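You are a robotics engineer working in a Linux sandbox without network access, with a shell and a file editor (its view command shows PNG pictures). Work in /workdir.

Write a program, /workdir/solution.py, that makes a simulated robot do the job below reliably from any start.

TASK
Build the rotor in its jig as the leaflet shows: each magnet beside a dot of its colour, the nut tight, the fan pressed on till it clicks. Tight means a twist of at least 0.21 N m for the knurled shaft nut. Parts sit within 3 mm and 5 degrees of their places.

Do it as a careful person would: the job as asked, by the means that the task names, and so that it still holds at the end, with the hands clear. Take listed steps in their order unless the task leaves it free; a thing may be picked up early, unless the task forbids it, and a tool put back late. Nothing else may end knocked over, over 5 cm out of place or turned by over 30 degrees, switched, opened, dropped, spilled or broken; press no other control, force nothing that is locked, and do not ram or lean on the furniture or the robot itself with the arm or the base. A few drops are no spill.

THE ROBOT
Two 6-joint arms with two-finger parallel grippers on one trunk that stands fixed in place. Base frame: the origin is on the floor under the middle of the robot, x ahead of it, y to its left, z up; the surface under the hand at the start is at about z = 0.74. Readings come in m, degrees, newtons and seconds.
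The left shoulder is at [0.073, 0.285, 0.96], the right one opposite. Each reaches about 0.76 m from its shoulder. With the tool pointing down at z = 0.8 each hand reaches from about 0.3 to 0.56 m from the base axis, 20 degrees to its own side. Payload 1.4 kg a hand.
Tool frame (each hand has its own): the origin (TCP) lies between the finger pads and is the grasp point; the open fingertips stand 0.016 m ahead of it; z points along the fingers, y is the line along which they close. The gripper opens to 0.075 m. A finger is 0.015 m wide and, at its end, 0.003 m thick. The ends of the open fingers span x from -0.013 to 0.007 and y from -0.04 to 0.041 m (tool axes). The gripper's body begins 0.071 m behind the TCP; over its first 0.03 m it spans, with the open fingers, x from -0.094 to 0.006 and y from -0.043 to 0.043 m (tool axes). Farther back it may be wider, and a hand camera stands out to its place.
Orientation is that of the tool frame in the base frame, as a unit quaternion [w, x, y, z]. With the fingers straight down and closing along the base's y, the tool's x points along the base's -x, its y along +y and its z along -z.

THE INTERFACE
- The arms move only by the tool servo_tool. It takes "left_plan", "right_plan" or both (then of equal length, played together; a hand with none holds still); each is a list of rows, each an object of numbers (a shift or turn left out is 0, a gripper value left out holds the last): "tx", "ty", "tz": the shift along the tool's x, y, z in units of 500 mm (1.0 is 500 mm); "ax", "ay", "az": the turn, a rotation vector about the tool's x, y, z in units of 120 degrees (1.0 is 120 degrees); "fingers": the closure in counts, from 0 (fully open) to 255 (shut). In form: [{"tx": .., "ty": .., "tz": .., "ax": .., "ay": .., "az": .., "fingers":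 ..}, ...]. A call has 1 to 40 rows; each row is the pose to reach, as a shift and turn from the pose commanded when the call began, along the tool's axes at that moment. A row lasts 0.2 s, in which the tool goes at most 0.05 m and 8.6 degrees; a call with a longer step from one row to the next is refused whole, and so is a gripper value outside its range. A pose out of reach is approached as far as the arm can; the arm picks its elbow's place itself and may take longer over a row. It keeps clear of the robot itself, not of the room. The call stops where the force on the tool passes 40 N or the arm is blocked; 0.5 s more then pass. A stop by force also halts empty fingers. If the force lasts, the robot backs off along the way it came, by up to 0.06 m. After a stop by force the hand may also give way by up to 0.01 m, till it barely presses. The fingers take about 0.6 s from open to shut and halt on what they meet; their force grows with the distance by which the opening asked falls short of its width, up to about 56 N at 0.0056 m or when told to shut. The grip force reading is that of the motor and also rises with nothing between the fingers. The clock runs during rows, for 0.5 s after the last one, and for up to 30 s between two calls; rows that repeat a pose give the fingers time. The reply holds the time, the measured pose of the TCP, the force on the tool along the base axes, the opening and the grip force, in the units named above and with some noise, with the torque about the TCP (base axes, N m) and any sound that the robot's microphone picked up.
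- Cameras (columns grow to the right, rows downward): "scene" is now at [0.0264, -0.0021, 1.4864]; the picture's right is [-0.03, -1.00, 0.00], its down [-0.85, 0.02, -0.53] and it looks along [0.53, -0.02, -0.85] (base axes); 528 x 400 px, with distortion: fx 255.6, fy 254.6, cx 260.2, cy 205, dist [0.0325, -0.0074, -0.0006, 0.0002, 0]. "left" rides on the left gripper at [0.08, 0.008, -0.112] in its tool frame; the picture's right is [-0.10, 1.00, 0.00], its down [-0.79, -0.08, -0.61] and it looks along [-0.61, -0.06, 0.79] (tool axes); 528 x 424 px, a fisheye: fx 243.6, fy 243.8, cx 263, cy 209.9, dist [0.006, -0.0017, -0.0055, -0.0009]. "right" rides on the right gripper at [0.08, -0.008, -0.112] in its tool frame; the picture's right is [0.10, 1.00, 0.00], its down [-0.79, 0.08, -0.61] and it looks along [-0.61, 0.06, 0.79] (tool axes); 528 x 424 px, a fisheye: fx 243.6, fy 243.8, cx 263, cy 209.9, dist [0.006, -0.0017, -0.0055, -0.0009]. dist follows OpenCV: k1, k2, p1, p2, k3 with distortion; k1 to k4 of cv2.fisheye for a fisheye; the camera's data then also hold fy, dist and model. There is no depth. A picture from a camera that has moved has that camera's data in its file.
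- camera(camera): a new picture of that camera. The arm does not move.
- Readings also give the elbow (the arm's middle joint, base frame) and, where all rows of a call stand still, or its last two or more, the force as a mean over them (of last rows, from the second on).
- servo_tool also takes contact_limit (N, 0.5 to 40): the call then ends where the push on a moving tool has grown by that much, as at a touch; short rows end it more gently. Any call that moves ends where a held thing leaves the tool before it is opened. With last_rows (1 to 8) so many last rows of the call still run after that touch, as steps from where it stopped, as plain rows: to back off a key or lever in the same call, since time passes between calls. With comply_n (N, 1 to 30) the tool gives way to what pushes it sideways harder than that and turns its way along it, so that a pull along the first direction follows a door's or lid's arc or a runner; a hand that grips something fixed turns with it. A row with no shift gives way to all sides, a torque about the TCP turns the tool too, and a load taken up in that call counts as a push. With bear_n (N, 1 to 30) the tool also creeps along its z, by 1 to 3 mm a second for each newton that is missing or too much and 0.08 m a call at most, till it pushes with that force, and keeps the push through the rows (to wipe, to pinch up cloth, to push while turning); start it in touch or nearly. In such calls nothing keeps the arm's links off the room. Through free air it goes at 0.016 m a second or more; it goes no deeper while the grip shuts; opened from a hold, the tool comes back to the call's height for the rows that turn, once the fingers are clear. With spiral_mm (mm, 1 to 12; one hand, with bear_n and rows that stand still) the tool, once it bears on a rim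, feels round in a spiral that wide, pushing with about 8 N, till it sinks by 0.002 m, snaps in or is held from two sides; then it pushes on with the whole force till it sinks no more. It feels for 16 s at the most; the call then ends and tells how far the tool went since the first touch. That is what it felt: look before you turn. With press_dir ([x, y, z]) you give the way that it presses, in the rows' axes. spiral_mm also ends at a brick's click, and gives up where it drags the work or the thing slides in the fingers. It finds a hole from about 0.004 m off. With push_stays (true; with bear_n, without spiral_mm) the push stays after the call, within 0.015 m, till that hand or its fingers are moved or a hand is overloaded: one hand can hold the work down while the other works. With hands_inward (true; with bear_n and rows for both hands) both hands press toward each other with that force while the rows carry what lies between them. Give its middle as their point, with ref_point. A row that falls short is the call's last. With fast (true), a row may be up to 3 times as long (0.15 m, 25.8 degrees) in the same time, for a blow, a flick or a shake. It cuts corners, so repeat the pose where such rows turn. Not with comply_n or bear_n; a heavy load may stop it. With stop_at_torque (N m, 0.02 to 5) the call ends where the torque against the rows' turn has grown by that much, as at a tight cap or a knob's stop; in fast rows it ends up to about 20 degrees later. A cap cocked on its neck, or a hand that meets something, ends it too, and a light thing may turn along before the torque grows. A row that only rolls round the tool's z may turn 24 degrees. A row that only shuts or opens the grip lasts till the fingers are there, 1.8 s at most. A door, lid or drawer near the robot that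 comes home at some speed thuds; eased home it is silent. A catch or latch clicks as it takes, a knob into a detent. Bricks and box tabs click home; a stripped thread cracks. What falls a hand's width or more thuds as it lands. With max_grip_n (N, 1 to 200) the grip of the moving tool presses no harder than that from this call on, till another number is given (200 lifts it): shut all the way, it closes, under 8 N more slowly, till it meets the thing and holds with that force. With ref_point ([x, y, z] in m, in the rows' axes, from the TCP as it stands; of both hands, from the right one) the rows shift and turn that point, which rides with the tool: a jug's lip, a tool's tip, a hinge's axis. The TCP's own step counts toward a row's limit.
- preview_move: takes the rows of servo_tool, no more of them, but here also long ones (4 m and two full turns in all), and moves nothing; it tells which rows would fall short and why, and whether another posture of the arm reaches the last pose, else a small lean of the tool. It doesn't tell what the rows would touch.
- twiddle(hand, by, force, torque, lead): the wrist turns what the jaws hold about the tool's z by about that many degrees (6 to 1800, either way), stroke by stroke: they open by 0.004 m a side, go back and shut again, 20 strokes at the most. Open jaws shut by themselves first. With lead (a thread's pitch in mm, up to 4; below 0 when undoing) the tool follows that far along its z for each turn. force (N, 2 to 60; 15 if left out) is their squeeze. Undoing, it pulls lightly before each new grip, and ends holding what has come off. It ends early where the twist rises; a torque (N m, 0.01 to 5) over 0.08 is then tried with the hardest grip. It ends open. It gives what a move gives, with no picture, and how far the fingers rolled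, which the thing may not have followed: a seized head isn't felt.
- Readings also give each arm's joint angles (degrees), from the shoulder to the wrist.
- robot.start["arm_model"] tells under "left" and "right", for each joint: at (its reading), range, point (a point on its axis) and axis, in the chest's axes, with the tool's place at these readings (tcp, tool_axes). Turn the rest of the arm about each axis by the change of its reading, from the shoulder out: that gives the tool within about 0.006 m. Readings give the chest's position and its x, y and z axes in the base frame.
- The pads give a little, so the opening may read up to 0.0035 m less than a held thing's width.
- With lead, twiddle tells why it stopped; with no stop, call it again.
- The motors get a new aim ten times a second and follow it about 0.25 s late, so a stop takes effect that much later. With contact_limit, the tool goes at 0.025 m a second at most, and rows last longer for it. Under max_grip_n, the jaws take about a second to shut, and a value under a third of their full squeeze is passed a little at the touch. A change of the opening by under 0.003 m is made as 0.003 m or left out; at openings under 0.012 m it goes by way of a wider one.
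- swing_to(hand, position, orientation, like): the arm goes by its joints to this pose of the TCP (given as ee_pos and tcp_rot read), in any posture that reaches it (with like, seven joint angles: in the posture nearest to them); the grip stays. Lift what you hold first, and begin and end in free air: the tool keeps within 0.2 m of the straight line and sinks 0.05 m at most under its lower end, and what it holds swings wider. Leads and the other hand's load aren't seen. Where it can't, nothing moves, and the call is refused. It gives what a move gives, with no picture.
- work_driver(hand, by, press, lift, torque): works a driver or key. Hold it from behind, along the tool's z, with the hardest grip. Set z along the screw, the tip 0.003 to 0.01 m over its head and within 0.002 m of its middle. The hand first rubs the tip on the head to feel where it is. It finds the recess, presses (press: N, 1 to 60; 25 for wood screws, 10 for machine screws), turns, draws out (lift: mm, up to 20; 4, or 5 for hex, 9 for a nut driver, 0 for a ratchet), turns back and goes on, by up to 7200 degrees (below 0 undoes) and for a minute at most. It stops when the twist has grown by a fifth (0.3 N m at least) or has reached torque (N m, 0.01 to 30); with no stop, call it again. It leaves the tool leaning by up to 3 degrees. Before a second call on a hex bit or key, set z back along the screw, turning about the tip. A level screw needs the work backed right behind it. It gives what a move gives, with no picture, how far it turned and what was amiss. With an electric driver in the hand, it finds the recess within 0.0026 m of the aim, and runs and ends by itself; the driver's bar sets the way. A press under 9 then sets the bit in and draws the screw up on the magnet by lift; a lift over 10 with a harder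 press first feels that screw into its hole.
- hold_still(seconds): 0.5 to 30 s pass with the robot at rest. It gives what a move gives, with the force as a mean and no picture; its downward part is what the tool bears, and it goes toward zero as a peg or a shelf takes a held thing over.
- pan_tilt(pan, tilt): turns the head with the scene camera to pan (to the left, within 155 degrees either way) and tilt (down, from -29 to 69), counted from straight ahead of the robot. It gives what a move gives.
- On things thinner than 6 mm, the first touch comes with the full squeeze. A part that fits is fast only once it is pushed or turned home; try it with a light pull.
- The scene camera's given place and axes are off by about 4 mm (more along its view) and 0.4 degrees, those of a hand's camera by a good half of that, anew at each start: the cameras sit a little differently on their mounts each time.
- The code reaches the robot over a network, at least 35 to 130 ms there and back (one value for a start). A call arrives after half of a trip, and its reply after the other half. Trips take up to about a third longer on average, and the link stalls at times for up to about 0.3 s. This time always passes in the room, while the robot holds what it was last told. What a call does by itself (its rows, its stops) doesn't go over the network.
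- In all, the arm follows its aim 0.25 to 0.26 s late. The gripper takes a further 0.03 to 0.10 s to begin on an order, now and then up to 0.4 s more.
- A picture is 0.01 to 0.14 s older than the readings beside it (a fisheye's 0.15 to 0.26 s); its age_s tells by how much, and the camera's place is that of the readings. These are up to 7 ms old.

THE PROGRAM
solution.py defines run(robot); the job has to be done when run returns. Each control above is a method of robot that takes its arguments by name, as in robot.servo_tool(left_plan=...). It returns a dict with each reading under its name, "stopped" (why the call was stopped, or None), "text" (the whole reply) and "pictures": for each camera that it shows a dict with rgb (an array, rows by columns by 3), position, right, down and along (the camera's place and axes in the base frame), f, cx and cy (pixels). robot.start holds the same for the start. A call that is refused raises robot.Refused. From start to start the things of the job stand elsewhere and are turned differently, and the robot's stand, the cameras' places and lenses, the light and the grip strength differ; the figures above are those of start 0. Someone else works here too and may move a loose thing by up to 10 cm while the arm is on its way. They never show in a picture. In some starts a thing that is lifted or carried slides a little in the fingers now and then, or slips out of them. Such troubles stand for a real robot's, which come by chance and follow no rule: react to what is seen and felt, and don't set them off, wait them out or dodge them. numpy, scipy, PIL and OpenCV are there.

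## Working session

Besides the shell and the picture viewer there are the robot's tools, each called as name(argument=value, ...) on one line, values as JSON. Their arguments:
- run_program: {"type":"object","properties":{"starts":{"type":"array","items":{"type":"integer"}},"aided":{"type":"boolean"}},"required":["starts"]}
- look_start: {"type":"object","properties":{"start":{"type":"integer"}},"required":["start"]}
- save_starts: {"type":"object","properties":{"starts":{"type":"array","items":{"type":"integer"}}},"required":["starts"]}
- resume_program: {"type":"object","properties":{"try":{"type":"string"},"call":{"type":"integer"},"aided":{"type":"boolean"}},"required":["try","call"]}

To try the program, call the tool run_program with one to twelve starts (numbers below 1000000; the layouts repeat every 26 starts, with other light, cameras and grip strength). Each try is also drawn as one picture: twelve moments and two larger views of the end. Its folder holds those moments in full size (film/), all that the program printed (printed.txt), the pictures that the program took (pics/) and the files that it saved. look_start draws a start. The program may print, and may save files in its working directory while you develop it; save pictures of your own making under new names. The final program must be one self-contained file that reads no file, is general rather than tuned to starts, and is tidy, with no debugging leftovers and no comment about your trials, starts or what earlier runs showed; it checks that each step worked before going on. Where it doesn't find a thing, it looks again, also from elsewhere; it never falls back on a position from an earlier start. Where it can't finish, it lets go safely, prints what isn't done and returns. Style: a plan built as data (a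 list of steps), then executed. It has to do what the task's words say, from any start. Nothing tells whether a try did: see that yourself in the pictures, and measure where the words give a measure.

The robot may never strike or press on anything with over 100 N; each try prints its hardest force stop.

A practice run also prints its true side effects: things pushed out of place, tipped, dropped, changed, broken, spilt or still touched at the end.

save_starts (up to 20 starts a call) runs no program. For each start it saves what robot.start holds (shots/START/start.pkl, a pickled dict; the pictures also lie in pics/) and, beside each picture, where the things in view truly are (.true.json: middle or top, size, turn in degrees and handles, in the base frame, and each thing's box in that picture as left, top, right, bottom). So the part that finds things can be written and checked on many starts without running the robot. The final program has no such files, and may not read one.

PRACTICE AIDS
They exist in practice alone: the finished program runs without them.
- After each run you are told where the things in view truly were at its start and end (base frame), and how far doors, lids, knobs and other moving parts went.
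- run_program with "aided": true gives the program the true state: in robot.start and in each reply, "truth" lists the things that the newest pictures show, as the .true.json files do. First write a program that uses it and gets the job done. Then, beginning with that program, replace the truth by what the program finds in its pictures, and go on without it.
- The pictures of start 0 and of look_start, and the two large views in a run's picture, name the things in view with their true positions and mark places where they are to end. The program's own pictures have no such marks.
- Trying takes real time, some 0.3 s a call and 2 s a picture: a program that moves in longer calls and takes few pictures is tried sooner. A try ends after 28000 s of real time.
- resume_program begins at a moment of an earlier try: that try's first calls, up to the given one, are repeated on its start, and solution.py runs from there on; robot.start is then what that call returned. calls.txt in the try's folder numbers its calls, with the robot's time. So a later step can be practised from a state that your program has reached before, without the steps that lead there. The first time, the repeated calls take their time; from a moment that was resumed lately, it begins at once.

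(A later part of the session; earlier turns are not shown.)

```bash
cd /workdir && cat src/e_arm.py src/f_plan.py
```

```text
# ---------------------------------------------------------------- driving the arms

OPEN = 75 * MM
FRICTION = DEG * np.array([0.04, 0.28, 0.13, 0.5, 0.45, 0.37])
STIFFNESS = np.array([400, 400, 400, 14, 14, 14])
WEIGHT = {"shaft": 1.6, "core": 3.8, "ring": 0.9, "nut": 0.4}
MOST_BIAS = spread(4, 4, 4, 1, 1, 1)


class Trouble(Exception):
    """A step didn't go as it should."""


class Rig:
    """The robot, with its latest readings and what has been learnt from them."""

    def __init__(self, robot):
        self.robot, self.world, self.state, self.snapped = robot, World(), {}, False
        self.take(robot.start)
        self.arms = {hand: Arm(self, hand) for hand in HANDS}

    def take(self, reply):
        self.state.update(reply)
        self.snapped |= any(line.startswith("heard") and ("snap" in line or "click" in line)
                            for line in reply.get("text", "").splitlines())
        for hand in HANDS:
            self.world.note(hand, self.reading(hand))
            self.world.width[hand] = self.state[hand + "_width"]

    def reading(self, hand):
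        w, x, y, z = self.state[hand + "_tcp_rot"]
        return pose(self.state[hand + "_ee_pos"], Rotation.from_quat([x, y, z, w]).as_matrix())

    def call(self, control, **arguments):
        try:
            reply = getattr(self.robot, control)(**arguments)
        except self.robot.Refused as refusal:
            raise Trouble(f"{control} was refused: {refusal}") from None
        self.take(reply)
        return reply

    def picture(self, camera):
        time.sleep(0.5)
        return Picture(self.call("camera", camera=camera)["pictures"][camera])


class Arm:
    """Poses given to an arm are true ones; only its aim is counted as the readings are."""

    def __init__(self, rig, hand):
        self.rig, self.world, self.hand = rig, rig.world, hand
        self.aim, self.aim_known, self.bias = rig.reading(hand), False, np.zeros(6)
        self.held, self.held_width = None, 0.0

    @property
    def tool(self):
        return self.world.tool(self.hand)

    @property
    def width(self):
        return self.world.width[self.hand]

    def send(self, aims, width=None, **options):
        """Play a list of aims, in steps and calls as long as servo_tool takes them."""
        steps = []
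        for last, aim in zip([self.aim] + aims, aims):
            steps += along(last, aim, 45 * MM, 8 * DEG)
        for part in np.array_split(steps, len(steps) // 20 + 1):
            rows = []
            for step in inverse(self.aim) @ part:
                values = np.r_[step[:3, 3] / 0.5, Rotation.from_matrix(step[:3, :3]).as_rotvec() / (120 * DEG)]
                rows.append(dict(zip(("tx", "ty", "tz", "ax", "ay", "az"), values.tolist())))
                if width is not None:
                    rows[-1]["fingers"] = int(np.clip(round(255 * (1 - width / OPEN)), 0, 255))
            stopped = self.rig.call("servo_tool", **{self.hand + "_plan": rows}, **options)["stopped"]
            self.aim = part[-1]
            if stopped:
                for arm in self.rig.arms.values():
                    arm.aim, arm.aim_known = self.rig.reading(arm.hand), False
            if self.held and self.width < 0.6 * self.held_width:
                lost, self.held = self.held, None
                self.world.put(lost, upright(*self.world.pose(lost)[:2, 3], TABLE), spread(15, 15, 0.1, 0.1, 0.1, 3))
                raise Trouble(f"the {lost.kind} slipped out of the fingers")
            if stopped:
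                raise Trouble(stopped)

    def grip(self, width, force=200):
        self.send([self.aim], width, max_grip_n=force)

    def shut_on(self, grip, what):
        self.grip(0, grip.force)
        if not -3.5 * MM < self.width - grip.width < 0.4 * MM:
            raise Trouble(f"the grip missed the {what}")

    def find_aim(self):
        """After a stop the robot's own aim is not known: set it anew, where the arm stands."""
        if not self.aim_known:
            self.aim, self.aim_known = self.rig.reading(self.hand), True
            self.rig.call("swing_to", hand=self.hand, position=self.aim[:3, 3].tolist(),
                          orientation=self.rig.state[self.hand + "_tcp_rot"],
                          like=self.rig.state[self.hand + "_joint angles"])

    def aim_for(self, q, way, push):
        """The aim that brings joints, moving that way, to q: they stop short, and give under a load or a push."""
        T, axes, points = forward(self.hand, q)
        weight = (WEIGHT.get(self.held.kind, 0) if self.held else 0) - push
        sag = weight * (np.cross(T[:3, 3] - points, UP) * axes).sum(1) / STIFFNESS
        slack = FRICTION * np.tanh(np.cbrt(4 * way / FRICTION))
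        return nudged(forward(self.hand, q + sag + slack)[0], self.bias)

    def follow(self, goals, rest=2, push=0.0):
        """Take the tool through the goals, pushing down with a force at each, and rest for some rows."""
        self.find_aim()
        joints = [self.world.joints[self.hand]] * 3
        joints += [joints_for(self.hand, self.world.reading_for(self.hand, goal))[0] for goal in goals]
        aims = [self.aim_for(q, q - before, force)
                for before, q, force in zip(joints, joints[3:], np.broadcast_to(push, len(goals)))]
        self.send(aims + aims[-1:] * rest)

    def line(self, goal, step=12 * MM):
        self.follow(along(self.tool, goal, step, 5 * DEG))

    def travel(self, goal):
        """Go through free air, round whatever stands in the way."""
        points = np.vstack([finger_cloud(self.width), BODY_CLOUD])
        if self.held:
            points = np.vstack([points, carry(self.held.base, cloud(self.held.shapes, 8 * MM))])
        self.bias *= np.exp(-np.linalg.norm(gap(self.tool, goal)[:3]) / 0.3)
        for corner in route(self.hand, self.tool, goal, points, self.world.standing()):
            self.follow(between(self.hand, self.tool, corner, 35 * MM, 7 * DEG), rest=0)

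    def settle(self, goal, point, within, tries=8):
        """Bring the tool to goal, so that a point given in its axes is within (across, up, tilt) of its place."""
        for attempt in range(tries):
            miss, twist = carry(goal, point) - carry(self.tool, point), gap(self.tool, goal)[3:]
            off = np.array([np.linalg.norm(miss[:2]), abs(miss[2]), np.linalg.norm(twist)])
            if (off < np.multiply(within, 1 + 0.1 * attempt)).all():
                return
            self.line(goal)
            if np.linalg.norm(gap(self.tool, goal)[:3]) > 6 * MM and np.linalg.norm(self.rig.state[self.hand + "_force"]) > 12:
                raise Trouble("something is in the hand's way")
            self.bias = np.clip(self.bias + 0.3 * gap(self.tool, goal), -MOST_BIAS, MOST_BIAS)

    def bear(self, rotation, pushes, shift=0.0):
        """Press down with the fingertips where they stand, with one force after the other, or drag them along."""
        there = pose(carry(self.tool, TIP) - rotation @ TIP, rotation)
        self.follow([shifted(there, shift * share) for share in np.linspace(0, 1, len(pushes))], push=pushes)


# ---------------------------------------------------------------- choosing grips and ways

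Grip = namedtuple("Grip", "tips width room force headings")
ANY_HEADING = DEG * np.arange(-180, 180, 5)
GRIPS = {   # height of the fingertips on the part, its width there, extra opening, squeeze in N, headings in its axes
    "shaft": [Grip(80 * MM, 12 * MM, 24 * MM, 45, ANY_HEADING)],
    "core": [Grip(12 * MM, 56 * MM, 19 * MM, 50, ANY_HEADING)],
    "ring": [Grip(5.5 * MM, 28 * MM, 18 * MM, 40, ANY_HEADING)],
    "nut": [Grip(4 * MM, 28 * MM, 16 * MM, 40, ANY_HEADING)],
    "fan": [Grip(3 * MM, 54 * MM, 18 * MM, 35, ANY_HEADING)],
    "red": [Grip(20 * MM, 16 * MM, 12 * MM, 50, (0, np.pi)), Grip(20 * MM, 5 * MM, 14 * MM, 50, (np.pi / 2, -np.pi / 2))],
}
GRIPS["blue"] = GRIPS["red"]
End = namedtuple("End", "poses rise opening")   # where a part may lie, how far it goes straight up, share of the opening
Hold = namedtuple("Hold", "cost hand grip tool picks")   # the tool's pose in the part's axes, the pose picked at each end
NO_HOLD = Hold(np.inf, None, None, None, None)
PAD, TIP = np.array([0, 0, 9 * MM]), np.array([5.9 * MM, 0, 15.6 * MM])
RUN_UP = 55 * MM
PITCHES = DEG * np.r_[10:55:2.5, 55:71:5]
PARKED = {hand: pose([0.22, 0.5 * SIDE[hand], 0.98], pointing(45 * DEG * SIDE[hand], 10 * DEG)) for hand in HANDS}


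def cloud(shapes, step):
    return np.vstack([shape.edges(np.ones(3), step)[:, :3] for shape in shapes])


FINGER_CLOUD = {side: np.vstack([cloud(FINGERS[side][:3], 4 * MM), cloud(FINGERS[side][3:], 11 * MM)])
                for side in FINGERS}
BODY_CLOUD = cloud(PALM + CAMERA_ARM, 12 * MM)


def finger_cloud(width):
    return np.vstack([points + [0, side * width / 2, 0] for side, points in FINGER_CLOUD.items()])


def distances(points, scene, far=25 * MM):
    """How near a cloud of points comes to each body of a scene."""
    out = np.full(len(scene), far)
    low, high = points.min(0), points.max(0)
    for k, (shapes, T) in enumerate(scene):
        for shape in shapes:
            middle = carry(T, shape.middle)
            if np.linalg.norm(middle - np.clip(middle, low, high)) < shape.bound + far:
                out[k] = min(out[k], shape.distance((points - T[:3, 3]) @ T[:3, :3]).min())
    return out


def clearance(points, scene, far=25 * MM):
    return distances(points, scene, far).min(initial=far)


def gripping(grip, heading, pitch):
    """The tool's pose in the axes of an upright part that it grips."""
    R = pointing(heading, pitch)
    return pose(np.r_[-(R @ PAD)[:2], grip.tips - (R @ TIP)[2]], R)


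def strain(hand, T):
    """The cost of working at the arm's limits."""
    ease = ease_of_reach(hand, T)
    return np.where(ease > 4, 60 / np.clip(ease, 4, 60) - 1, np.inf)


def crowding(T, width, scene):
    """The cost of the hand's nearness to things, at a pose and on its last stretch there."""
    body = np.vstack([carry(backed(T, far), BODY_CLOUD) for far in np.linspace(0, RUN_UP, 4)])
    room = np.r_[distances(carry(T, finger_cloud(width)), scene), distances(body, scene, 40 * MM) / 2 - 2 * MM,
                 body[:, 2].min() - TABLE]
    return np.inf if room.min() < 0.5 * MM else 12 * np.exp(-room / (3 * MM)).sum()


def best_hold(ends, grips, scene, hands=HANDS, failed=()):
    """The easiest hold on a part that serves at each of ends, and is unlike the tool poses that have failed."""
    options = []
    for grip in grips:
        tools = np.array([gripping(grip, heading, pitch) for heading in grip.headings for pitch in PITCHES])
        for hand in hands:
            cost, picks = np.tile(((PITCHES / DEG - 27) / 15) ** 2, len(grip.headings)), []
            for end in ends:
                T = np.array(end.poses)[:, None] @ tools
                strains = np.maximum(strain(hand, T), strain(hand, shifted(T, UP * end.rise)))
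                for other in failed:
                    strains += 8 * np.exp(-np.square((T - other) * [3, 3, 3, 10]).sum((-1, -2)))
                cost, picks = cost + strains.min(0), picks + [strains.argmin(0)]
            options += [Hold(cost[i], hand, grip, tools[i], [pick[i] for pick in picks])
                        for i in np.flatnonzero(cost < np.inf)]
    best = NO_HOLD
    for hold in sorted(options, key=lambda option: option.cost):
        cost = hold.cost
        for end, pick in zip(ends, hold.picks):
            if cost < best.cost:
                cost += crowding(end.poses[pick] @ hold.tool, hold.grip.width + end.opening * hold.grip.room, scene)
        best = min(best, hold._replace(cost=cost), key=lambda option: option.cost)
    return best


def best_swing(T, grip):
    """The hand, pitch, and first and last heading of the longest easy clockwise stroke round an upright part."""
    options = []
    for hand in HANDS:
        out = T[:3, 3] - SHOULDER[hand]
        headings = np.arctan2(out[1], out[0]) + DEG * np.linspace(52, -52, 17)
        for pitch in DEG * np.arange(25, 46, 5):
            ease = ease_of_reach(hand, pose(T[:3, 3]) @ [gripping(grip, heading, pitch) for heading in headings])
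            worth = np.minimum(ease[ease > 10], 20).sum() - abs(pitch / DEG - 30)
            options.append((worth, hand, pitch, headings[ease > 10]))
    _, hand, pitch, headings = max(options, key=lambda option: option[0])
    return hand, pitch, headings[0], headings[-1]


def along(start, goal, step, angle):
    """Poses from start, left out, to goal, along a straight line."""
    whole = gap(start, goal)
    count = int(max(np.linalg.norm(whole[:3]) / step, np.linalg.norm(whole[3:]) / angle)) + 1
    return [nudged(start, whole * (i + 1) / count) for i in range(count)]


def between(hand, start, goal, step, angle):
    """Poses from start, left out, to goal, along a straight line of the joints."""
    q0, q1 = joints_for(hand, start)[0], joints_for(hand, goal)[0]
    poses = np.array([forward(hand, q0 + (q1 - q0) * share)[0] for share in np.linspace(0, 1, 7)])
    legs = np.array([gap(a, b) for a, b in zip(poses, poses[1:])])
    count = 6 * max(np.linalg.norm(legs[:, :3], axis=1).max() / step, np.linalg.norm(legs[:, 3:], axis=1).max() / angle)
    return [forward(hand, q0 + (q1 - q0) * share)[0] for share in np.linspace(0, 1, int(count) + 2)[1:]]


def inward(hand, T):
    """The level direction from a pose toward a shoulder."""
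    return unit((SHOULDER[hand] - T[:3, 3]) * [1, 1, 0])


def lifted(hand, T, height):
    """T raised to a height, and drawn toward the shoulder as far as the arm needs for it."""
    choices = [shifted(T, UP * max(height - T[2, 3], 0) + inward(hand, T) * far) for far in np.arange(0, 0.25, 0.01)]
    return max(choices, key=lambda choice: min(ease_of_reach(hand, choice), 12))


def backed(tool, far):
    return shifted(tool, far * unit(UP * 0.4 - tool[:3, 2]))


def level_axes(tool):
    """A level pose at the finger pads, with y along the line on which they close."""
    return upright(*carry(tool, PAD), np.arctan2(-tool[0, 1], tool[1, 1]))


def route(hand, start, goal, points, scene):
    """The corners of a low way for the hand's cloud of points that keeps clear of a scene."""
    def room(T):
        cloud_there = carry(T, points)
        return min(clearance(cloud_there, scene), cloud_there[:, 2].min() - TABLE)

    def tightness(corners):
        worst = 0.0
        for a, b in zip([start] + corners, corners):
            for T in between(hand, a, b, 12 * MM, 5 * DEG):
                needed = min(own + 0.25 * np.linalg.norm(T[:3, 3] - end[:3, 3]) for end, own in ends)
                worst = max(worst, min(needed, 22 * MM) - room(T))
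        return worst

    ends = [(T, min(room(T), 8 * MM) - 2 * MM) for T in (start, goal)]
    ways = [[goal]] + [[lifted(hand, T, height) for T in (start, goal) if T[2, 3] < height] + [goal]
                       for height in np.arange(0.82, 1.05, 0.03)]
    tried = []
    for corners in ways:
        tried.append((tightness(corners), corners))
        if tried[-1][0] <= 0:
            break
    return min(tried, key=lambda way: way[0])[1]
```

```bash
cd /workdir && cat src/g_bench.py src/h_hands.py
```

```text
# ---------------------------------------------------------------- looking at the bench

KEYED, MAGNETS = ("shaft", "core"), ("red", "blue")
FOUND = spread(15, 15, 0.1, 0.1, 0.1, 5)
RESTING = spread(1.5, 1.5, 0.1, 0.1, 0.1, 2)
WOBBLE = spread(0, 0, 0.03, 0.25, 0.25, 0.3)
SLIP = spread(0.1, 0.05, 0.1, 0.1, 0.25, 0.3)
ABOVE, ASIDE = (15 * DEG, 40 * MM, 160 * MM), (25 * DEG, -55 * MM, 140 * MM)   # the tool's pitch, lead and height
LOOKOUTS = {hand: [pose([x, y * SIDE[hand], z], pointing(heading * DEG * SIDE[hand], pitch * DEG))
                   for x, y, z, heading, pitch in ((0.36, 0.16, 0.97, -15, 10), (0.48, 0.12, 0.93, -30, 25),
                                                   (0.5, 0.33, 0.95, 0, 15))] for hand in HANDS}


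class Bench:
    """Keeps track of where everything is."""

    def __init__(self, robot):
        self.rig = Rig(robot)
        self.world, self.arms = self.rig.world, self.rig.arms
        self.part, self.magnets, self.dots, self.rotor, self.picture = {}, [], [], None, None
        self.tried = []

    def look(self, hand, slips=(1,), **options):
        """Take a picture and learn from it; a held part may have shifted in the fingers since the last."""
        self.picture, arm = self.rig.picture(hand), self.arms[hand]
        if self.rotor:
            self.world.doubt(self.rotor, WOBBLE, self.world.pose(self.part["jig"]) @ pose(UP * 27 * MM))
        for slip in slips:
            if arm.held:
                self.world.doubt(arm.held, slip * SLIP, level_axes(arm.tool))
            shares = self.world.observe(hand, self.picture, **options)
            if not arm.held or shares.get(arm.held, 0) > GOOD_SHARE:
                break
        return shares

    def sees(self, hand, thing, share=FAIR_SHARE):
        return self.look(hand).get(thing, 0) > share

    def parked(self, hand):
        return np.linalg.norm(gap(self.arms[hand].tool, PARKED[hand])[:3]) < 50 * MM

    def park(self, but=None):
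        for hand in HANDS:
            if hand != but and not self.parked(hand):
                self.arms[hand].travel(PARKED[hand])

    def survey(self):
        """Find everything with the head's camera, then learn each arm's errors from its own camera."""
        for thing in list(self.world.things):
            self.world.remove(thing)
        for arm in self.arms.values():
            arm.line(shifted(arm.tool, UP * max(0.97 - arm.tool[2, 3], 0)), 30 * MM)
        self.park()
        self.rig.call("pan_tilt", pan=0, tilt=55)
        picture = self.rig.picture("scene")
        view = self.world.view("scene", picture)
        self.world.add("leaflet", view.leaflet(), RESTING)
        for kinds in (("holder", "jig", "stand"), ("fan", "core", "shaft", "ring", "nut")):
            view.blank(self.world.standing())
            for kind, (_, T) in view.find(kinds).items():
                self.part[kind] = self.world.add(kind, upright(*BENCH[1], TABLE) if T is None else T, FOUND)
                self.part[kind].shapes = LOOKS[kind][0]
        self.world.observe("scene", picture)
        for hand, arm in self.arms.items():
            self.park(but=hand)
            for lookout in LOOKOUTS[hand][:2]:
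                arm.travel(lookout)
                self.look(hand, fingers=True)

    def inspect(self, thing, stance=ABOVE, slant=0.0, share=FAIR_SHARE):
        """Look at a thing from near by; gives the view, if it is there."""
        pitch, lead, height = stance
        centre, options = self.world.pose(thing)[:3, 3], []
        for hand in HANDS:
            out = centre - SHOULDER[hand]
            heading = np.arctan2(out[1], out[0]) + slant
            wish = pose([*centre[:2] + polar(lead, heading), TABLE + height], pointing(heading, pitch))
            goal = lifted(hand, wish, centre[2] + 120 * MM if lead > 0 else 0)
            cost = np.linalg.norm(gap(wish, goal)[:2]) + 0.1 * np.linalg.norm(out) + 0.025 * self.parked(hand)
            options.append((cost, hand, goal))
        _, hand, goal = min(options, key=lambda option: option[0])
        self.park(but=hand)
        if self.arms[hand].width < OPEN - 8 * MM:
            self.arms[hand].grip(OPEN)
        self.arms[hand].travel(goal)
        return self.world.view(hand, self.picture) if self.sees(hand, thing, share) else None

    def overviews(self):
        """Views of the bench from one place after another."""
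        self.park()
        yield self.world.view("scene", self.rig.picture("scene"))
        for hand, arm in self.arms.items():
            for lookout in LOOKOUTS[hand]:
                self.park(but=hand)
                arm.travel(lookout)
                self.look(hand)
                yield self.world.view(hand, self.picture)

    def locate(self, thing):
        """Look at a thing from near by, and seek it all over the bench if it has gone; gives the view."""
        thing.shapes = LOOKS[thing.kind][0]
        self.world.doubt(thing, RESTING)
        view, overviews = self.inspect(thing, share=0.85 if thing.kind == "holder" else GOOD_SHARE), self.overviews()
        while not view:
            overview = next(overviews, None)
            if not overview:
                raise Trouble(f"the {thing.kind} can't be found")
            overview.blank([body for body in self.world.scene() if body[0] is not thing.shapes])
            likeness, T = overview.find([thing.kind])[thing.kind]
            if likeness > 0.4:
                self.world.put(thing, T, FOUND)
                view = self.inspect(thing)
        if thing.kind in KEYED:
            self.read_mark(thing, view)
        return view

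    def read_mark(self, thing, view):
        """Find how a shaft or core is turned, from its white mark, and the colours of the core's dots."""
        shapes = core_shapes(["purple"] * 6) if thing.kind == "core" else SHAPES["shaft"]
        yaws = DEG * np.arange(-180, 180, 4)
        for slant in (50 * DEG, -50 * DEG, None):
            at = self.world.pose(thing)[:3, 3]
            misfit = view.choose([[(shapes, upright(*at, yaw))] for yaw in yaws], view.window(shapes, pose(at), 0))
            best = yaws[misfit.argmin()]
            rival = misfit[np.abs(wrap(yaws - best)) > 14 * DEG].min()
            if rival - misfit.min() > 0.1 * (np.median(misfit) - misfit.min()) + 1 or not slant:
                break
            view = self.inspect(thing, slant=slant) or view
        T = upright(*at, best)
        if thing.kind == "core":
            dots = carry(T, np.array([[*polar(DOT_RADIUS, angle), 32] for angle in SLOTS]) * MM)
            self.dots = ["red" if redness > 0 else "blue" for redness in view.redness(dots)]
            shapes = core_shapes(self.dots)
        thing.shapes = shapes
        self.world.put(thing, T, spread(0.7, 0.7, 0.2, 0.3, 0.3, 3))

    def read_magnets(self):
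        """See which pockets of the holder still have a magnet, and of which colour."""
        holder = self.part["holder"]
        while self.magnets:
            self.world.remove(self.magnets.pop())
        view = self.locate(holder)
        holder.shapes = SHAPES["holder"]
        for x, y in POCKETS:
            T = self.world.pose(holder) @ upright(x * MM, y * MM, POCKET_FLOOR, np.pi / 2)
            redness = np.median(view.redness(carry(T, np.outer([20, 24, 28], UP) * MM)))
            if abs(redness) > 0.55:
                kind = "red" if redness > 0 else "blue"
                self.magnets.append(self.world.add(kind, T, spread(0.7, 0.7, 0.1, 0.7, 0.7, 2)))


# ---------------------------------------------------------------- moving parts about

# A part may go to any of several like frames on a carrier. Heights of its foot over the frame: where it meets
# the work, where it is let go and where it comes to rest. The fingers then open by a share of their room.
Place = namedtuple("Place", "carrier frames entry free rest opening")
ANY_YAW = [upright(0, 0, 0, yaw) for yaw in DEG * np.arange(-180, 180, 15)]
SEARCH = [(0, 0, 0), (0, 0, 0), (-1.3, 0, 0), (1.3, 0, 0), (0, 1.2, 4), (0, -1.2, -4), (-2.8, 0, 0), (2.8, 0, 0),
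          (0, 0, 9), (0, 0, -9)]   # mm along and across the hand's heading, and degrees of twist
EASY_HOLD = 9


class Handler(Bench):
    """Picks parts up and puts them in places."""

    def at(self, place, height, frame=0):
        base = self.world.pose(place.carrier) if place.carrier else pose(UP * TABLE)
        return base @ place.frames[frame] @ pose(UP * height)

    def end(self, place):
        poses = [self.at(place, place.free, frame) for frame in range(len(place.frames))]
        return End(poses, place.entry + 12 * MM - place.free, place.opening)

    def offset(self, thing, place):
        """A thing's pose, counted from a place."""
        return inverse(self.at(place, 0)) @ self.world.pose(thing)

    def rise(self, thing):
        """How far a part has to go straight up to come clear of everything."""
        points, scene = carry(self.world.pose(thing), cloud(thing.shapes, 3 * MM)), self.world.standing(thing)
        return next((up for up in MM * np.arange(20, 100, 5) if clearance(points + UP * up, scene) > 8 * MM), 100 * MM)

    def hold_for(self, thing, end):
        here = End([self.world.pose(thing)], self.rise(thing), 1)
        return best_hold([here, end], GRIPS[thing.kind], self.world.standing(thing), failed=self.tried)

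    def stopovers(self, thing):
        """Places where a part can be set down, each with a cost: free spots on the bench, and the shaft's stand."""
        scene = self.world.standing(thing)
        grid = [np.array([x, y, TABLE]) for x in np.arange(0.33, 0.61, 0.03) for y in np.arange(-0.39, 0.4, 0.03)]
        free = [spot for spot in grid if clearance(spot[None] + UP * 3 * MM, scene, 70 * MM) > 60 * MM]
        places = [(0, Place(self.part["stand"], ANY_YAW, 28 * MM, 12 * MM, 6 * MM, 1))] if thing.kind == "shaft" else []
        for y in (0, 0.14, -0.14, 0.28, -0.28):
            spot = min(free, key=lambda spot: np.hypot(spot[0] - 0.42, spot[1] - y)) - UP * TABLE
            places.append((20 * (thing.kind == "shaft"), Place(None, [shifted(T, spot) for T in ANY_YAW], 0, -MM, 0, 1)))
        return places

    def bring(self, thing, place):
        """Move a part to its place; where no one grip serves, set it down on the way or draw it nearer."""
        for _ in range(4):
            cost, hold, stop = self.best_way(thing, place)
            if cost == np.inf:
                self.drag(thing)
            else:
                arm = self.pick(thing, hold)
                self.set_down(arm, stop._replace(frames=[stop.frames[hold.picks[1]]]), hold.grip)
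                if stop is place:
                    return
            self.locate(thing)
        raise Trouble(f"no grip on the {thing.kind} serves")

    def best_way(self, thing, place):
        """The cost, the first hold and the first stop of the easiest way of a part to its place."""
        hold = self.hold_for(thing, self.end(place))
        ways = [(hold.cost, hold, place)]
        for cost, stop in self.stopovers(thing) if hold.cost > EASY_HOLD else []:
            for frames in [[frame] for frame in stop.frames] if thing.kind in KEYED + MAGNETS else [stop.frames]:
                there = stop._replace(frames=frames)
                first = self.hold_for(thing, self.end(there))
                if EASY_HOLD + cost + first.cost < min(way[0] for way in ways):
                    second = best_hold([self.end(there), self.end(place)], GRIPS[thing.kind], self.world.standing(thing))
                    ways.append((EASY_HOLD + cost + first.cost + min(second.cost, 60), first, there))
        return min(ways, key=lambda way: way[0])

    def approach(self, arm, thing, tool, width):
        """Bring the opened hand to a pose that is given in a thing's axes."""
        self.park(but=arm.hand)
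        arm.grip(width)
        self.tried.append(self.world.pose(thing) @ tool)
        arm.travel(backed(self.tried[-1], RUN_UP))
        for height, tries in ((4 * MM, 1), (0, 8), (0, 0)):
            if not self.sees(arm.hand, thing):
                raise Trouble(f"the {thing.kind} isn't where it was")
            arm.settle(shifted(self.world.pose(thing) @ tool, UP * height), PAD, (0.9 * MM, 0.9 * MM, 0.8 * DEG), tries)

    def pick(self, thing, hold):
        arm = self.arms[hold.hand]
        self.approach(arm, thing, hold.tool, hold.grip.width + hold.grip.room)
        arm.shut_on(hold.grip, thing.kind)
        self.attach(arm, thing)
        self.lift(arm)
        return arm

    def attach(self, arm, thing):
        """The closing fingers centre a part and square it to their pads."""
        tool, T = arm.tool, self.world.pose(thing)
        across, pads = tool[:3, 1], level_axes(tool)
        height = pads[2, 3] - T[2, 3]
        middle, up = carry(T, UP * height), unit(T[:3, 2] - across * (T[:3, 2] @ across))
        front = T[:3, 0]
        if thing.kind in MAGNETS:
            front = max((across, -across, np.cross(across, up), np.cross(up, across)), key=lambda way: way @ front)
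        front = unit(front - up * (front @ up))
        T = pose(middle - across * ((middle - tool[:3, 3]) @ across) - up * height, np.c_[front, np.cross(up, front), up])
        self.world.put(thing, T, spread(0.6, 0.3, 0.8, 0.4, 0.7, 0.5 if thing.kind in MAGNETS else 2), arm.hand, pads)
        arm.held, arm.held_width = thing, arm.width

    def lift(self, arm):
        arm.line(shifted(arm.tool, UP * self.rise(arm.held)), 6 * MM)

    def tool_for(self, arm, place, height, dodge=(0, 0, 0)):
        """The tool's pose with the held part at a height over a place, but shifted and twisted by dodge."""
        part = self.at(place, height) @ upright(0, 0, 0, dodge[2] * DEG)
        tool = part @ inverse(arm.held.base)
        return shifted(tool, level_axes(tool)[:3, :2] @ dodge[:2] * MM)

    def set_down(self, arm, place, grip):
        arm.travel(self.tool_for(arm, place, place.entry + 12 * MM))
        self.lower(arm, place, self.enter(arm, place))
        self.release(arm, grip.width + place.opening * grip.room)

    def line_up(self, arm, place, dodge):
        """Look and correct till the held part hangs just over its place; tells whether it was seen there."""
        for _ in range(6):
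            seen = self.look(arm.hand, slips=(1, 15, 45)).get(arm.held, 0) > FAIR_SHARE
            goal = self.tool_for(arm, place, place.entry + 4 * MM, dodge)
            before, crooked = arm.tool, np.linalg.norm(gap(arm.tool, goal)[3:]) > 4 * DEG
            if crooked:
                arm.follow([shifted(before, UP * 6 * MM)] + along(before, shifted(goal, UP * 8 * MM), 5 * MM, 3 * DEG))
                continue
            arm.settle(goal, arm.held.base[:3, 3], (0.7 * MM, 1.3 * MM, 1.2 * DEG))
            if np.linalg.norm(gap(before, arm.tool)[:3]) < 2 * MM:
                return seen
        return False

    def feel(self, arm, place, height, dodge):
        """Move the held part toward a height, though it may be in touch, and see where it has got to."""
        arm.line(self.tool_for(arm, place, height, dodge), 2.5 * MM)
        self.world.loosen(self.world.play[arm.hand], PLAY)
        self.look(arm.hand, slips=(2,))
        return self.offset(arm.held, place)[:3, 3]

    def enter(self, arm, place):
        """Peck at the work till the held part goes on or in; gives the twist with which it did."""
        for dodge in SEARCH:
            seen = self.line_up(arm, place, dodge)
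            if place.entry == place.rest:
                return 0
            if not seen:
                continue
            x, y, z = self.feel(arm, place, place.entry - 4 * MM, dodge)
            if z < place.entry - 1.5 * MM or np.hypot(x, y) < 3 * MM + np.hypot(*dodge[:2]) * MM:
                if self.feel(arm, place, place.entry - 9 * MM, dodge)[2] < place.entry - 4.5 * MM:
                    return dodge[2]
            arm.line(self.tool_for(arm, place, place.entry + 6 * MM), 4 * MM)
        self.tried.append(arm.tool)
        raise Trouble(f"the {arm.held.kind} won't go on")

    def lower(self, arm, place, twist):
        """Let the held part down, twisting it where it binds."""
        height = self.offset(arm.held, place)[2, 3]
        while height > place.free + 2 * MM:
            for more in (0, 2, -2) if arm.held.kind in MAGNETS else (0, 4, -4, 9, -9, 15, -15):
                now = self.feel(arm, place, max(height - 10 * MM, place.free - 2 * MM), (0, 0, twist + more))[2]
                if now < max(height - 3 * MM, place.free + 2 * MM):
                    height, twist = now, twist + more
                    break
            else:
                return

    def release(self, arm, opening):
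        """Take the strain off the arm, open the fingers and draw back."""
        thing = arm.held
        arm.line(arm.tool)
        arm.held = None
        self.world.put(thing, self.world.pose(thing), spread(1, 1, 4, 1, 1, 2))
        arm.grip(opening)
        arm.line(backed(arm.tool, 50 * MM), 8 * MM)

    def tips_on(self, thing, point, width, hands=HANDS):
        """The easiest hold that has the fingertips, width apart, just over a point in a thing's axes."""
        end = End([self.world.pose(thing) @ pose(point)], 5 * MM, 0)
        hold = best_hold([end], [Grip(1.5 * MM, width, 0, 0, ANY_HEADING)], self.world.standing(thing), hands, self.tried)
        return hold._replace(tool=pose(point) @ hold.tool) if hold.hand else hold

    def press(self, thing, hold, pushes, shift=None):
        """Press on a thing with the fingertips, ever harder till just after it snaps; or press and draw it along by shift."""
        if not hold.hand:
            raise Trouble(f"the {thing.kind} is out of reach")
        arm, last = self.arms[hold.hand], 0
        self.approach(arm, thing, hold.tool, hold.grip.width)
        rotation = arm.tool[:3, :3]
        for push in pushes:
            snapped = self.rig.snapped
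            arm.bear(rotation, np.linspace(last, push, 4))
            last = push
            if snapped:
                break
        if shift is not None:
            arm.bear(rotation, np.full(12, last), shift)
        arm.bear(rotation, np.linspace(last, 0, 4))
        arm.line(backed(arm.tool, 50 * MM), 6 * MM)

    def drag(self, thing):
        """Slide a part that is too far away to grip toward an arm, with the fingertips on its top."""
        T, top = self.world.pose(thing), max((s for s in thing.shapes if not s.paint), key=lambda s: s.middle[2])
        points, scene, options = carry(T, cloud(thing.shapes, 4 * MM)), self.world.standing(thing), []
        for hand in HANDS:
            way = max((turn(UP * angle * DEG) @ inward(hand, T) * 55 * MM for angle in (0, 20, -20, 40, -40)),
                      key=lambda way: min(clearance(points + way * share, scene, 15 * MM) for share in (0.5, 1)))
            point = 0.65 * top.radius * unit(way) @ T[:3, :3] + UP * top.high
            options.append((self.tips_on(thing, point, 0, [hand]), way))
        hold, way = min(options, key=lambda option: option[0].cost)
        self.press(thing, hold, (4, 8), way)
        self.world.put(thing, shifted(T, way), FOUND)

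    def let_go(self):
        """After a mishap: set down what is held, and draw the hands back."""
        for hand, arm in self.arms.items():
            if arm.held:
                self.lift(arm)
                tool, scene = inverse(arm.held.base), self.world.standing()
                grip = Grip(0, arm.width, min(16 * MM, OPEN - arm.width), 0, ())

                def effort(option):
                    T = self.at(option[1], option[1].free) @ tool
                    return option[0] + strain(hand, T) + crowding(T, grip.width + grip.room, scene)

                places = [(cost, place._replace(frames=[frame]))
                          for cost, place in self.stopovers(arm.held) for frame in place.frames]
                self.set_down(arm, min(places, key=effort)[1], grip)
            elif not self.parked(hand):
                arm.grip(min(arm.width + 12 * MM, OPEN))
                arm.line(lifted(hand, backed(arm.tool, 20 * MM), min(arm.tool[2, 3] + 50 * MM, 0.95)), 8 * MM)
```

```bash
cd /workdir && cat src/i_job.py devtail.py build.sh tr.sh
```

```text
# ---------------------------------------------------------------- the job

SEATS = {   # mm over the bench at which a part's foot meets the work, is let go and comes to rest
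    "shaft": (37.5, 22, 17), "core": (129.5, 60, 55), "magnet": (87, 72, 55), "ring": (129.5, 90, 87),
    "nut": (129.5, 112, 107), "fan": (129.5, 120, 115),
}
NUT_HOME, FAN_HOME = 100 * MM, 112 * MM
TIGHT = 0.21
WIND_UP = 8 * DEG   # by which the shaft turns along in the jig's socket


class Job(Handler):
    """Each step of the job, and the check that goes with it."""

    twist = 0.0

    def place_of(self, kind):
        frames = [np.eye(4)] if kind in KEYED else ANY_YAW
        return Place(self.rotor or self.part["jig"], frames, *np.array(SEATS[kind]) * MM, 1)

    def join(self, thing, height):
        """From now on count a part as one with the rotor."""
        T = self.world.pose(thing) @ pose(-UP * height)
        self.world.remove(thing)
        self.rotor = self.rotor or self.world.add("rotor", T, RESTING)
        self.rotor.shapes = self.rotor.shapes + [shape.raised(height) for shape in thing.shapes]
        if thing.kind in KEYED:
            self.world.put(self.rotor, pose([*T[:2, 3], TABLE], T[:3, :3]), spread(0.7, 0.7, 0.3, 0.7, 0.7, 1.5))

    def rests_at(self, kind, height, within):
        """Look from the side whether a part sits on the work at a height."""
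        thing, place = self.part[kind], self.place_of(kind)
        before = self.world.pose(thing)
        self.world.put(thing, self.at(place, height), spread(0.7, 0.7, 2.5, 0.7, 0.7, 3))
        if not self.inspect(thing, ASIDE):
            self.world.put(thing, before, spread(2, 2, 4, 1, 1, 3))
            return False
        return self.offset(thing, place)[2, 3] < height + within

    def surveyed(self):
        return bool(self.inspect(self.part["jig"]))

    def mount(self, kind):
        self.rig.snapped = False
        self.locate(self.part[kind])
        self.bring(self.part[kind], self.place_of(kind))

    def mounted(self, kind):
        rest = self.place_of(kind).rest
        there = self.rests_at(kind, rest, 2.5 * MM)
        if there and kind not in ("nut", "fan"):
            self.join(self.part[kind], rest)
        return there

    def slot_place(self, slot):
        frames = [upright(*polar(SLOT_RADIUS * MM, SLOTS[slot]), 0, SLOTS[slot] + flip) for flip in (0, np.pi)]
        return Place(self.rotor, frames, *np.array(SEATS["magnet"]) * MM, 0.5)

    def insert(self, slot):
        """Put a magnet of the colour of the slot's dot into it: the handiest in the holder, else a stray one."""
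        place, colour = self.slot_place(slot), self.dots[slot]
        self.read_magnets()
        if all(magnet.kind != colour for magnet in self.magnets):
            self.magnets.append(self.world.add(colour, upright(0.42, 0, TABLE), FOUND))
            self.locate(self.magnets[-1])
        magnet = min((magnet for magnet in self.magnets if magnet.kind == colour),
                     key=lambda magnet: self.hold_for(magnet, self.end(place)).cost)
        self.bring(magnet, place)
        self.magnets.remove(magnet)
        self.world.remove(magnet)

    def stands_out(self, slot):
        """How far the magnet stands out of a slot; None if there is none."""
        place, colour = self.slot_place(slot), self.dots[slot]
        view = self.inspect(self.rotor, (20 * DEG, -25 * MM, 150 * MM))
        if not view:
            raise Trouble("the rotor can't be seen")
        flush = ([slot_shape(slot, colour).raised(place.rest)], self.world.pose(self.rotor))
        heights, scene = MM * np.array([0, 3, 6, 10, 14, 18, 23, 28]), self.world.scene()
        scenes = [scene + [flush, (SHAPES[colour], self.at(place, place.rest + height))] for height in heights]
        misfit = view.choose([scene] + scenes, view.window(SHAPES[colour], self.at(place, place.entry - 2 * MM), 2))
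        return [None, *heights][misfit.argmin()]

    def inserted(self, slot):
        """Look whether the slot is filled, and push down a magnet that has stuck."""
        place = self.slot_place(slot)
        for _ in range(4):
            height = self.stands_out(slot)
            if not height:
                break
            top = place.frames[0][:3, 3] + UP * (place.entry + height)
            self.press(self.rotor, self.tips_on(self.rotor, top, 0), (4, 4, 6, 8))
        if height == 0:
            self.rotor.shapes = self.rotor.shapes + [slot_shape(slot, self.dots[slot]).raised(place.rest)]
        return height == 0

    def tighten(self):
        """Run the nut down stroke by stroke till it is tight; then turn the rotor back to the middle of its play."""
        nut, grip = self.part["nut"], GRIPS["nut"][0]._replace(tips=4.7 * MM, force=200)
        hand, pitch, first, last = best_swing(self.world.pose(nut), grip)
        arm, stations = self.arms[hand], np.linspace(first, last, 7)

        def tool(heading):
            return pose(self.world.pose(nut)[:3, 3]) @ gripping(grip, heading, pitch)

        def swing(start, end):
            arm.follow([tool(heading) for heading in np.linspace(start, end, int(abs(end - start) / (6.5 * DEG)) + 2)[1:]])
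            return self.rig.state[hand + "_torque"][2]

        def shut(heading):
            self.world.doubt(nut, spread(0.3, 0.3, 0.7, 0.3, 0.3, 0))
            self.look(hand)
            arm.settle(tool(heading), PAD, (1.3 * MM, 1.1 * MM, 2 * DEG), tries=4)
            arm.shut_on(grip, "nut")

        self.approach(arm, nut, inverse(self.world.pose(nut)) @ tool(first), grip.width + grip.room)
        legs = [(start, end, swing(start, end)) for start, end in zip(stations, stations[1:])]
        end, twists, tight = last, [], False
        for _ in range(45):
            swing(end, first)
            shut(first)
            for count, (start, end, friction) in enumerate(legs):
                twist = swing(start, end) - friction
                twists = twists + [twist] if twist > 0.6 * TIGHT else []
                tight = len(twists) > 1 and twist > 1.55 * TIGHT or len(twists) > 7
                if tight or min(len(twists), count + 1) > 2:
                    break
            arm.grip(grip.width + grip.room)
            if tight:
                swing(end, end + WIND_UP)
                shut(end + WIND_UP)
                swing(end + WIND_UP, end + 2 * WIND_UP)
                arm.grip(grip.width + grip.room)
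                self.twist = max(twists)
                break
        arm.line(backed(arm.tool, 50 * MM), 8 * MM)

    def tightened(self):
        done = self.rests_at("nut", NUT_HOME, 2 * MM) and self.twist >= TIGHT
        if done:
            self.join(self.part["nut"], NUT_HOME)
        return done

    def press_fan(self):
        fan = self.part["fan"]
        self.press(fan, self.tips_on(fan, UP * 15 * MM, 16 * MM), (6, 12, 17, 22, 27, 32, 36, 36))

    def fan_pressed(self):
        return self.rests_at("fan", FAN_HOME, 2.5 * MM) and self.rig.snapped

    def hands_clear(self):
        return all(self.parked(hand) for hand in HANDS)

    def attempt(self, step):
        """Do a step till its check passes, and put things right after each mishap."""
        self.tried.clear()
        for _ in range(TRIES):
            for action in (step.do, step.check):
                try:
                    if action(self, *step.arguments) and action is step.check:
                        return True
                except Trouble as trouble:
                    print(f"{step.text}: {trouble}")
                    self.recover()
        return False

    def recover(self):
        for _ in range(3):
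            try:
                return self.let_go()
            except Trouble as trouble:
                print(f"letting go: {trouble}")


TRIES = 5
Step = namedtuple("Step", "text do check arguments", defaults=[()])
PLAN = [
    Step("find the jig and the parts", Job.survey, Job.surveyed),
    Step("set the shaft into the jig", Job.mount, Job.mounted, ("shaft",)),
    Step("slide the core onto the shaft", Job.mount, Job.mounted, ("core",)),
    *(Step(f"put a magnet into slot {slot + 1}", Job.insert, Job.inserted, (slot,)) for slot in range(6)),
    Step("lay the end ring on", Job.mount, Job.mounted, ("ring",)),
    Step("set the nut on", Job.mount, Job.mounted, ("nut",)),
    Step("screw the nut tight", Job.tighten, Job.tightened),
    Step("set the fan on", Job.mount, Job.mounted, ("fan",)),
    Step("press the fan home", Job.press_fan, Job.fan_pressed),
    Step("take the hands clear", Job.park, Job.hands_clear),
]


def run(robot):
    job = Job(robot)
    for number, step in enumerate(PLAN):
        if not job.attempt(step):
            job.attempt(PLAN[-1])
            print("Not done:", "; ".join(step.text for step in PLAN[number:-1]))
            return
    print(f"The rotor is built: the nut took {job.twist:.2f} N m and the fan clicked.")


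# ======== development harness (not part of the final program)
import pickle, traceback, os, sys, types, io
np.set_printoptions(linewidth=200, precision=2, suppress=True)
def mmdeg(v): return np.asarray(v) * [1e3, 1e3, 1e3, 1 / DEG, 1 / DEG, 1 / DEG]
LOG = []; OUT = []; RESUME = None; STOP = 99
_print = print
def say(*a):
    s = ' '.join(str(x) for x in a); OUT.append(s)
def print(*a):
    say('!!', *a); _print('#%d' % now(), *a)
class Spy:
    def __init__(self, robot): self._r = robot; self.start = robot.start; self.Refused = robot.Refused; self.n = 0
    def __getattr__(self, name):
        def f(**k):
            r = getattr(self._r, name)(**k); self.n += 1
            e = {a: b for a, b in r.items() if a != 'pictures'}
            if r.get('pictures'):
                e['pictures'] = {c: {**p, 'rgb': cv2.imencode('.png', p['rgb'], [cv2.IMWRITE_PNG_COMPRESSION, 1])[1]} for c, p in r['pictures'].items()}
            LOG.append(('call', self.n, name, k, e))
            if name != 'camera':
                extra = [l for l in r['text'].split('\n') if not l.startswith(('time:', 'left_', 'right_', 'chest', 'head pan', 'left joints allow', 'right joints allow', 'truth'))]
                h = 'left' if 'left_plan' in k else 'right'
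                if r['stopped'] or extra or 'max_grip_n' in k or np.linalg.norm(r[h + '_force']) > 15:
                    say(' #%d' % self.n, name, h[0], k.get('max_grip_n', ''), 'F', r[h + '_force'], 'M', r[h + '_torque'], 'w %.1f' % (r[h + '_width'] * 1e3), 'g', r[h + '_gripper_force'], [x[:200] for x in extra])
            return r
        return f
def dump():
    pickle.dump(LOG, open('log.pkl', 'wb')); open('trace.txt', 'w').write('\n'.join(OUT) + '\n')
JOB = [None]
def now(): return JOB[0].rig.robot.n if JOB[0] else 0
def desc(T):
    return '(%.1f %.1f %.1f) tilt %.1f,%.1f yaw %.1f' % (*(T[:3, 3] - [0, 0, TABLE]) * 1e3, T[0, 2] / DEG, T[1, 2] / DEG, yaw_of(T) / DEG)
def wrapm(cls, name, post, pre=None):
    f = getattr(cls, name)
    def g(self, *a, **k):
        n = now()
        if pre: pre(self, *a, **k)
        r = f(self, *a, **k)
        if post: post(self, r, n, *a, **k)
        return r
    setattr(cls, name, g)
_obs = World.observe
def observe(self, name, picture, **k):
    before = pickle.dumps(self); t = time.process_time()
    r = _obs(self, name, picture, **k)
    LOG.append(('obs', now(), name, k, before, pickle.dumps(self)))
    old = pickle.loads(before)
    if name != 'scene': old.note(name, picture.told @ inverse(MOUNT[name]))
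    say(' #%d look %s' % (now(), name[0]), mmdeg(gap(old.tool(name), self.tool(name)))[:3].round(1) if name != 'scene' else '',
          ' '.join(f'{k.kind[:2]}{int(v*100)}' for k, v in r.items()),
          *['held %s %s' % (t.kind, mmdeg(gap(old.pose(o), old.tool(t.hand) @ t.base)).round(1)) for t, o in zip(self.things, old.things) if t.hand])
    return r
World.observe = observe
NAMES = {'shaft': 'collared', 'core': 'core', 'ring': 'ring', 'nut': 'nut', 'fan': 'fan', 'red': 'red m', 'blue': 'blue m', 'holder': 'magnet holder', 'stand': 'shaft holder'}
def truth(thing):
    job = JOB[0]; p = job.world.pose(thing)[:3, 3]
    T = [t for t in job.rig.state.get('truth') or [] if NAMES.get(thing.kind, '?') in t['name']]
    if not T: return ''
    t = min(T, key=lambda t: np.linalg.norm(np.array(t['centre']) - p))
    return 'TRUE (%d %d %d) tilt %d yaw %d' % (t['centre'][0] * 1e3, t['centre'][1] * 1e3, round((t['foot_top_z'][0] - TABLE) * 1e3), t['tilt'], t['yaw'] + 90)
def hdesc(h, T=None): return '%s cost %.1f w%d pitch %.0f' % (h.hand, h.cost, h.grip.width * 1e3, np.arccos(-h.tool[2, 2]) / DEG) if h.hand else 'none'
wrapm(Arm, "settle", lambda s, r, n, goal, point, within, *a, **k: say(' #%d settle %d' % (now(), now() - n), ((carry(goal, point) - carry(s.tool, point)) * 1e3).round(1), 'bias', mmdeg(s.bias)[:3].round(1)))
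wrapm(Arm, 'send', lambda s, r, n, aims, width=None, **k: LOG.append(('aim', now(), s.hand, aims[-1], s.rig.reading(s.hand), s.held and s.held.kind, len(aims))))
wrapm(Arm, 'bear', lambda s, r, n, rot, pushes, *a: say(' #%d bear' % now(), pushes[-1], 'F', s.rig.state[s.hand + '_force'], 'tip', ((carry(s.tool, TIP) - UP * TABLE) * 1e3).round(1)))
wrapm(Bench, 'locate', lambda s, r, n, t: say('located', t.kind, desc(s.world.pose(t)), truth(t), s.dots if t.kind == 'core' else ''))
wrapm(Bench, 'read_magnets', lambda s, r, n: say('magnets', [m.kind for m in s.magnets]))
wrapm(Handler, 'best_way', lambda s, r, n, t, p: say('way', t.kind, '%.1f' % r[0], hdesc(r[1]), 'direct' if r[2] is p else 'via ' + desc(s.at(r[2], 0))))
wrapm(Handler, 'attach', lambda s, r, n, arm, t: say('attached', t.kind, desc(s.world.pose(t)), truth(t)))
wrapm(Handler, 'feel', lambda s, r, n, arm, p, h, d: say('   feel %.1f' % (h * 1e3), d, '->', (r * 1e3).round(1), 'F', s.rig.state[arm.hand + '_force'], truth(arm.held)))
wrapm(Job, 'rests_at', lambda s, r, n, kind, h, w: say('rests', kind, r, desc(shifted(s.offset(s.part[kind], s.place_of(kind)), UP * TABLE)), truth(s.part[kind])))
wrapm(Job, 'stands_out', lambda s, r, n, slot: say('stands out', slot, r))
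def _tw(s, r, n, goals, **k):
    job = JOB[0]
    if job and job.tightening and s.width < 30 * MM: say('   leg M %.2f w %.1f' % (s.rig.state[s.hand + '_torque'][2], s.width * 1e3), truth(job.part['nut'])[5:], yaw_true('collared'))
def yaw_true(name): return [t['yaw'] + 90 for t in JOB[0].rig.state.get('truth') or [] if name in t['name']]
wrapm(Arm, 'follow', lambda s, r, n, goals, *a, **k: _tw(s, r, n, goals))
Job.tightening = False
def mark(job, tag=''):
    robot = job.rig.robot; job.rig.robot = None; pic = job.picture; job.picture = None; pics = job.rig.state.pop('pictures', None)
    LOG.append(('mark', robot.n, tag, pickle.dumps(job))); job.rig.robot = robot; job.picture = pic
wrapm(Bench, 'look', lambda s, r, n, *a, **k: mark(s, now()))
CLASSES = ('Job', 'Rig', 'World', 'Arm', 'Thing', 'Drum', 'Block', 'Hold', 'Grip', 'End', 'Place')
_m = types.ModuleType('sol'); _m.__dict__.update(globals()); sys.modules['sol'] = _m
for _c in CLASSES: globals()[_c].__module__ = 'sol'
def begin(robot, run=None, tag=None):
    sys.modules['sol'] = _m
    robot = Spy(robot); LOG.append(('start', {k: v for k, v in robot.start.items() if k != 'pictures'}))
    if run:
        e = [e for e in pickle.load(open(f'/workdir/runs/{run}/log.pkl', 'rb')) if e[0] == 'mark' and e[2] == tag][-1]
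        job = pickle.loads(e[3]); job.rig.robot = robot; robot.n = e[1]; job.rig.take(robot.start)
    else: job = Job(robot)
    JOB[0] = job
    return job
def steps(job, first=0, last=99):
    for number, step in list(enumerate(PLAN))[first:last]:
        mark(job, 'step%d' % number); say('==== step', number, step.text, 'call', now(), 't', job.rig.state['time'], 'real', time.strftime('%H:%M:%S'))
        job.tightening = number == 11
        if not job.attempt(step):
            job.attempt(PLAN[-1]); print('NOT DONE', step.text); return
    print('done, twist %.2f' % job.twist, 't', job.rig.state['time'])
def run(robot):
    try:
        job = begin(robot, *(RESUME[:2] if RESUME else ()))
        steps(job, RESUME[2] if RESUME else 0, STOP)
    except Exception: print(traceback.format_exc())
    dump()
#!/bin/sh
cd /workdir; cat src/*.py devtail.py "$@" > solution.py; python3 -m py_compile solution.py && wc -l solution.py
#!/bin/bash
# tr.sh run a b : trace lines between calls a and b
f=$(ls -d runs/$1 runs/$1* 2>/dev/null | head -1)/trace.txt
awk -v a=$2 -v b=$3 '{ if (match($0,/^ #[0-9]+/)) n=substr($0,3,RLENGTH-2)+0; if (n>=a && n<=b) print }' $f | sed -E 's/ M \[[^]]*\]//; s/servo_tool/st/; s/ bias \[[^]]*\]//; s/ \[\]$//; s/  +/ /g' | cut -c1-${4:-190}
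```

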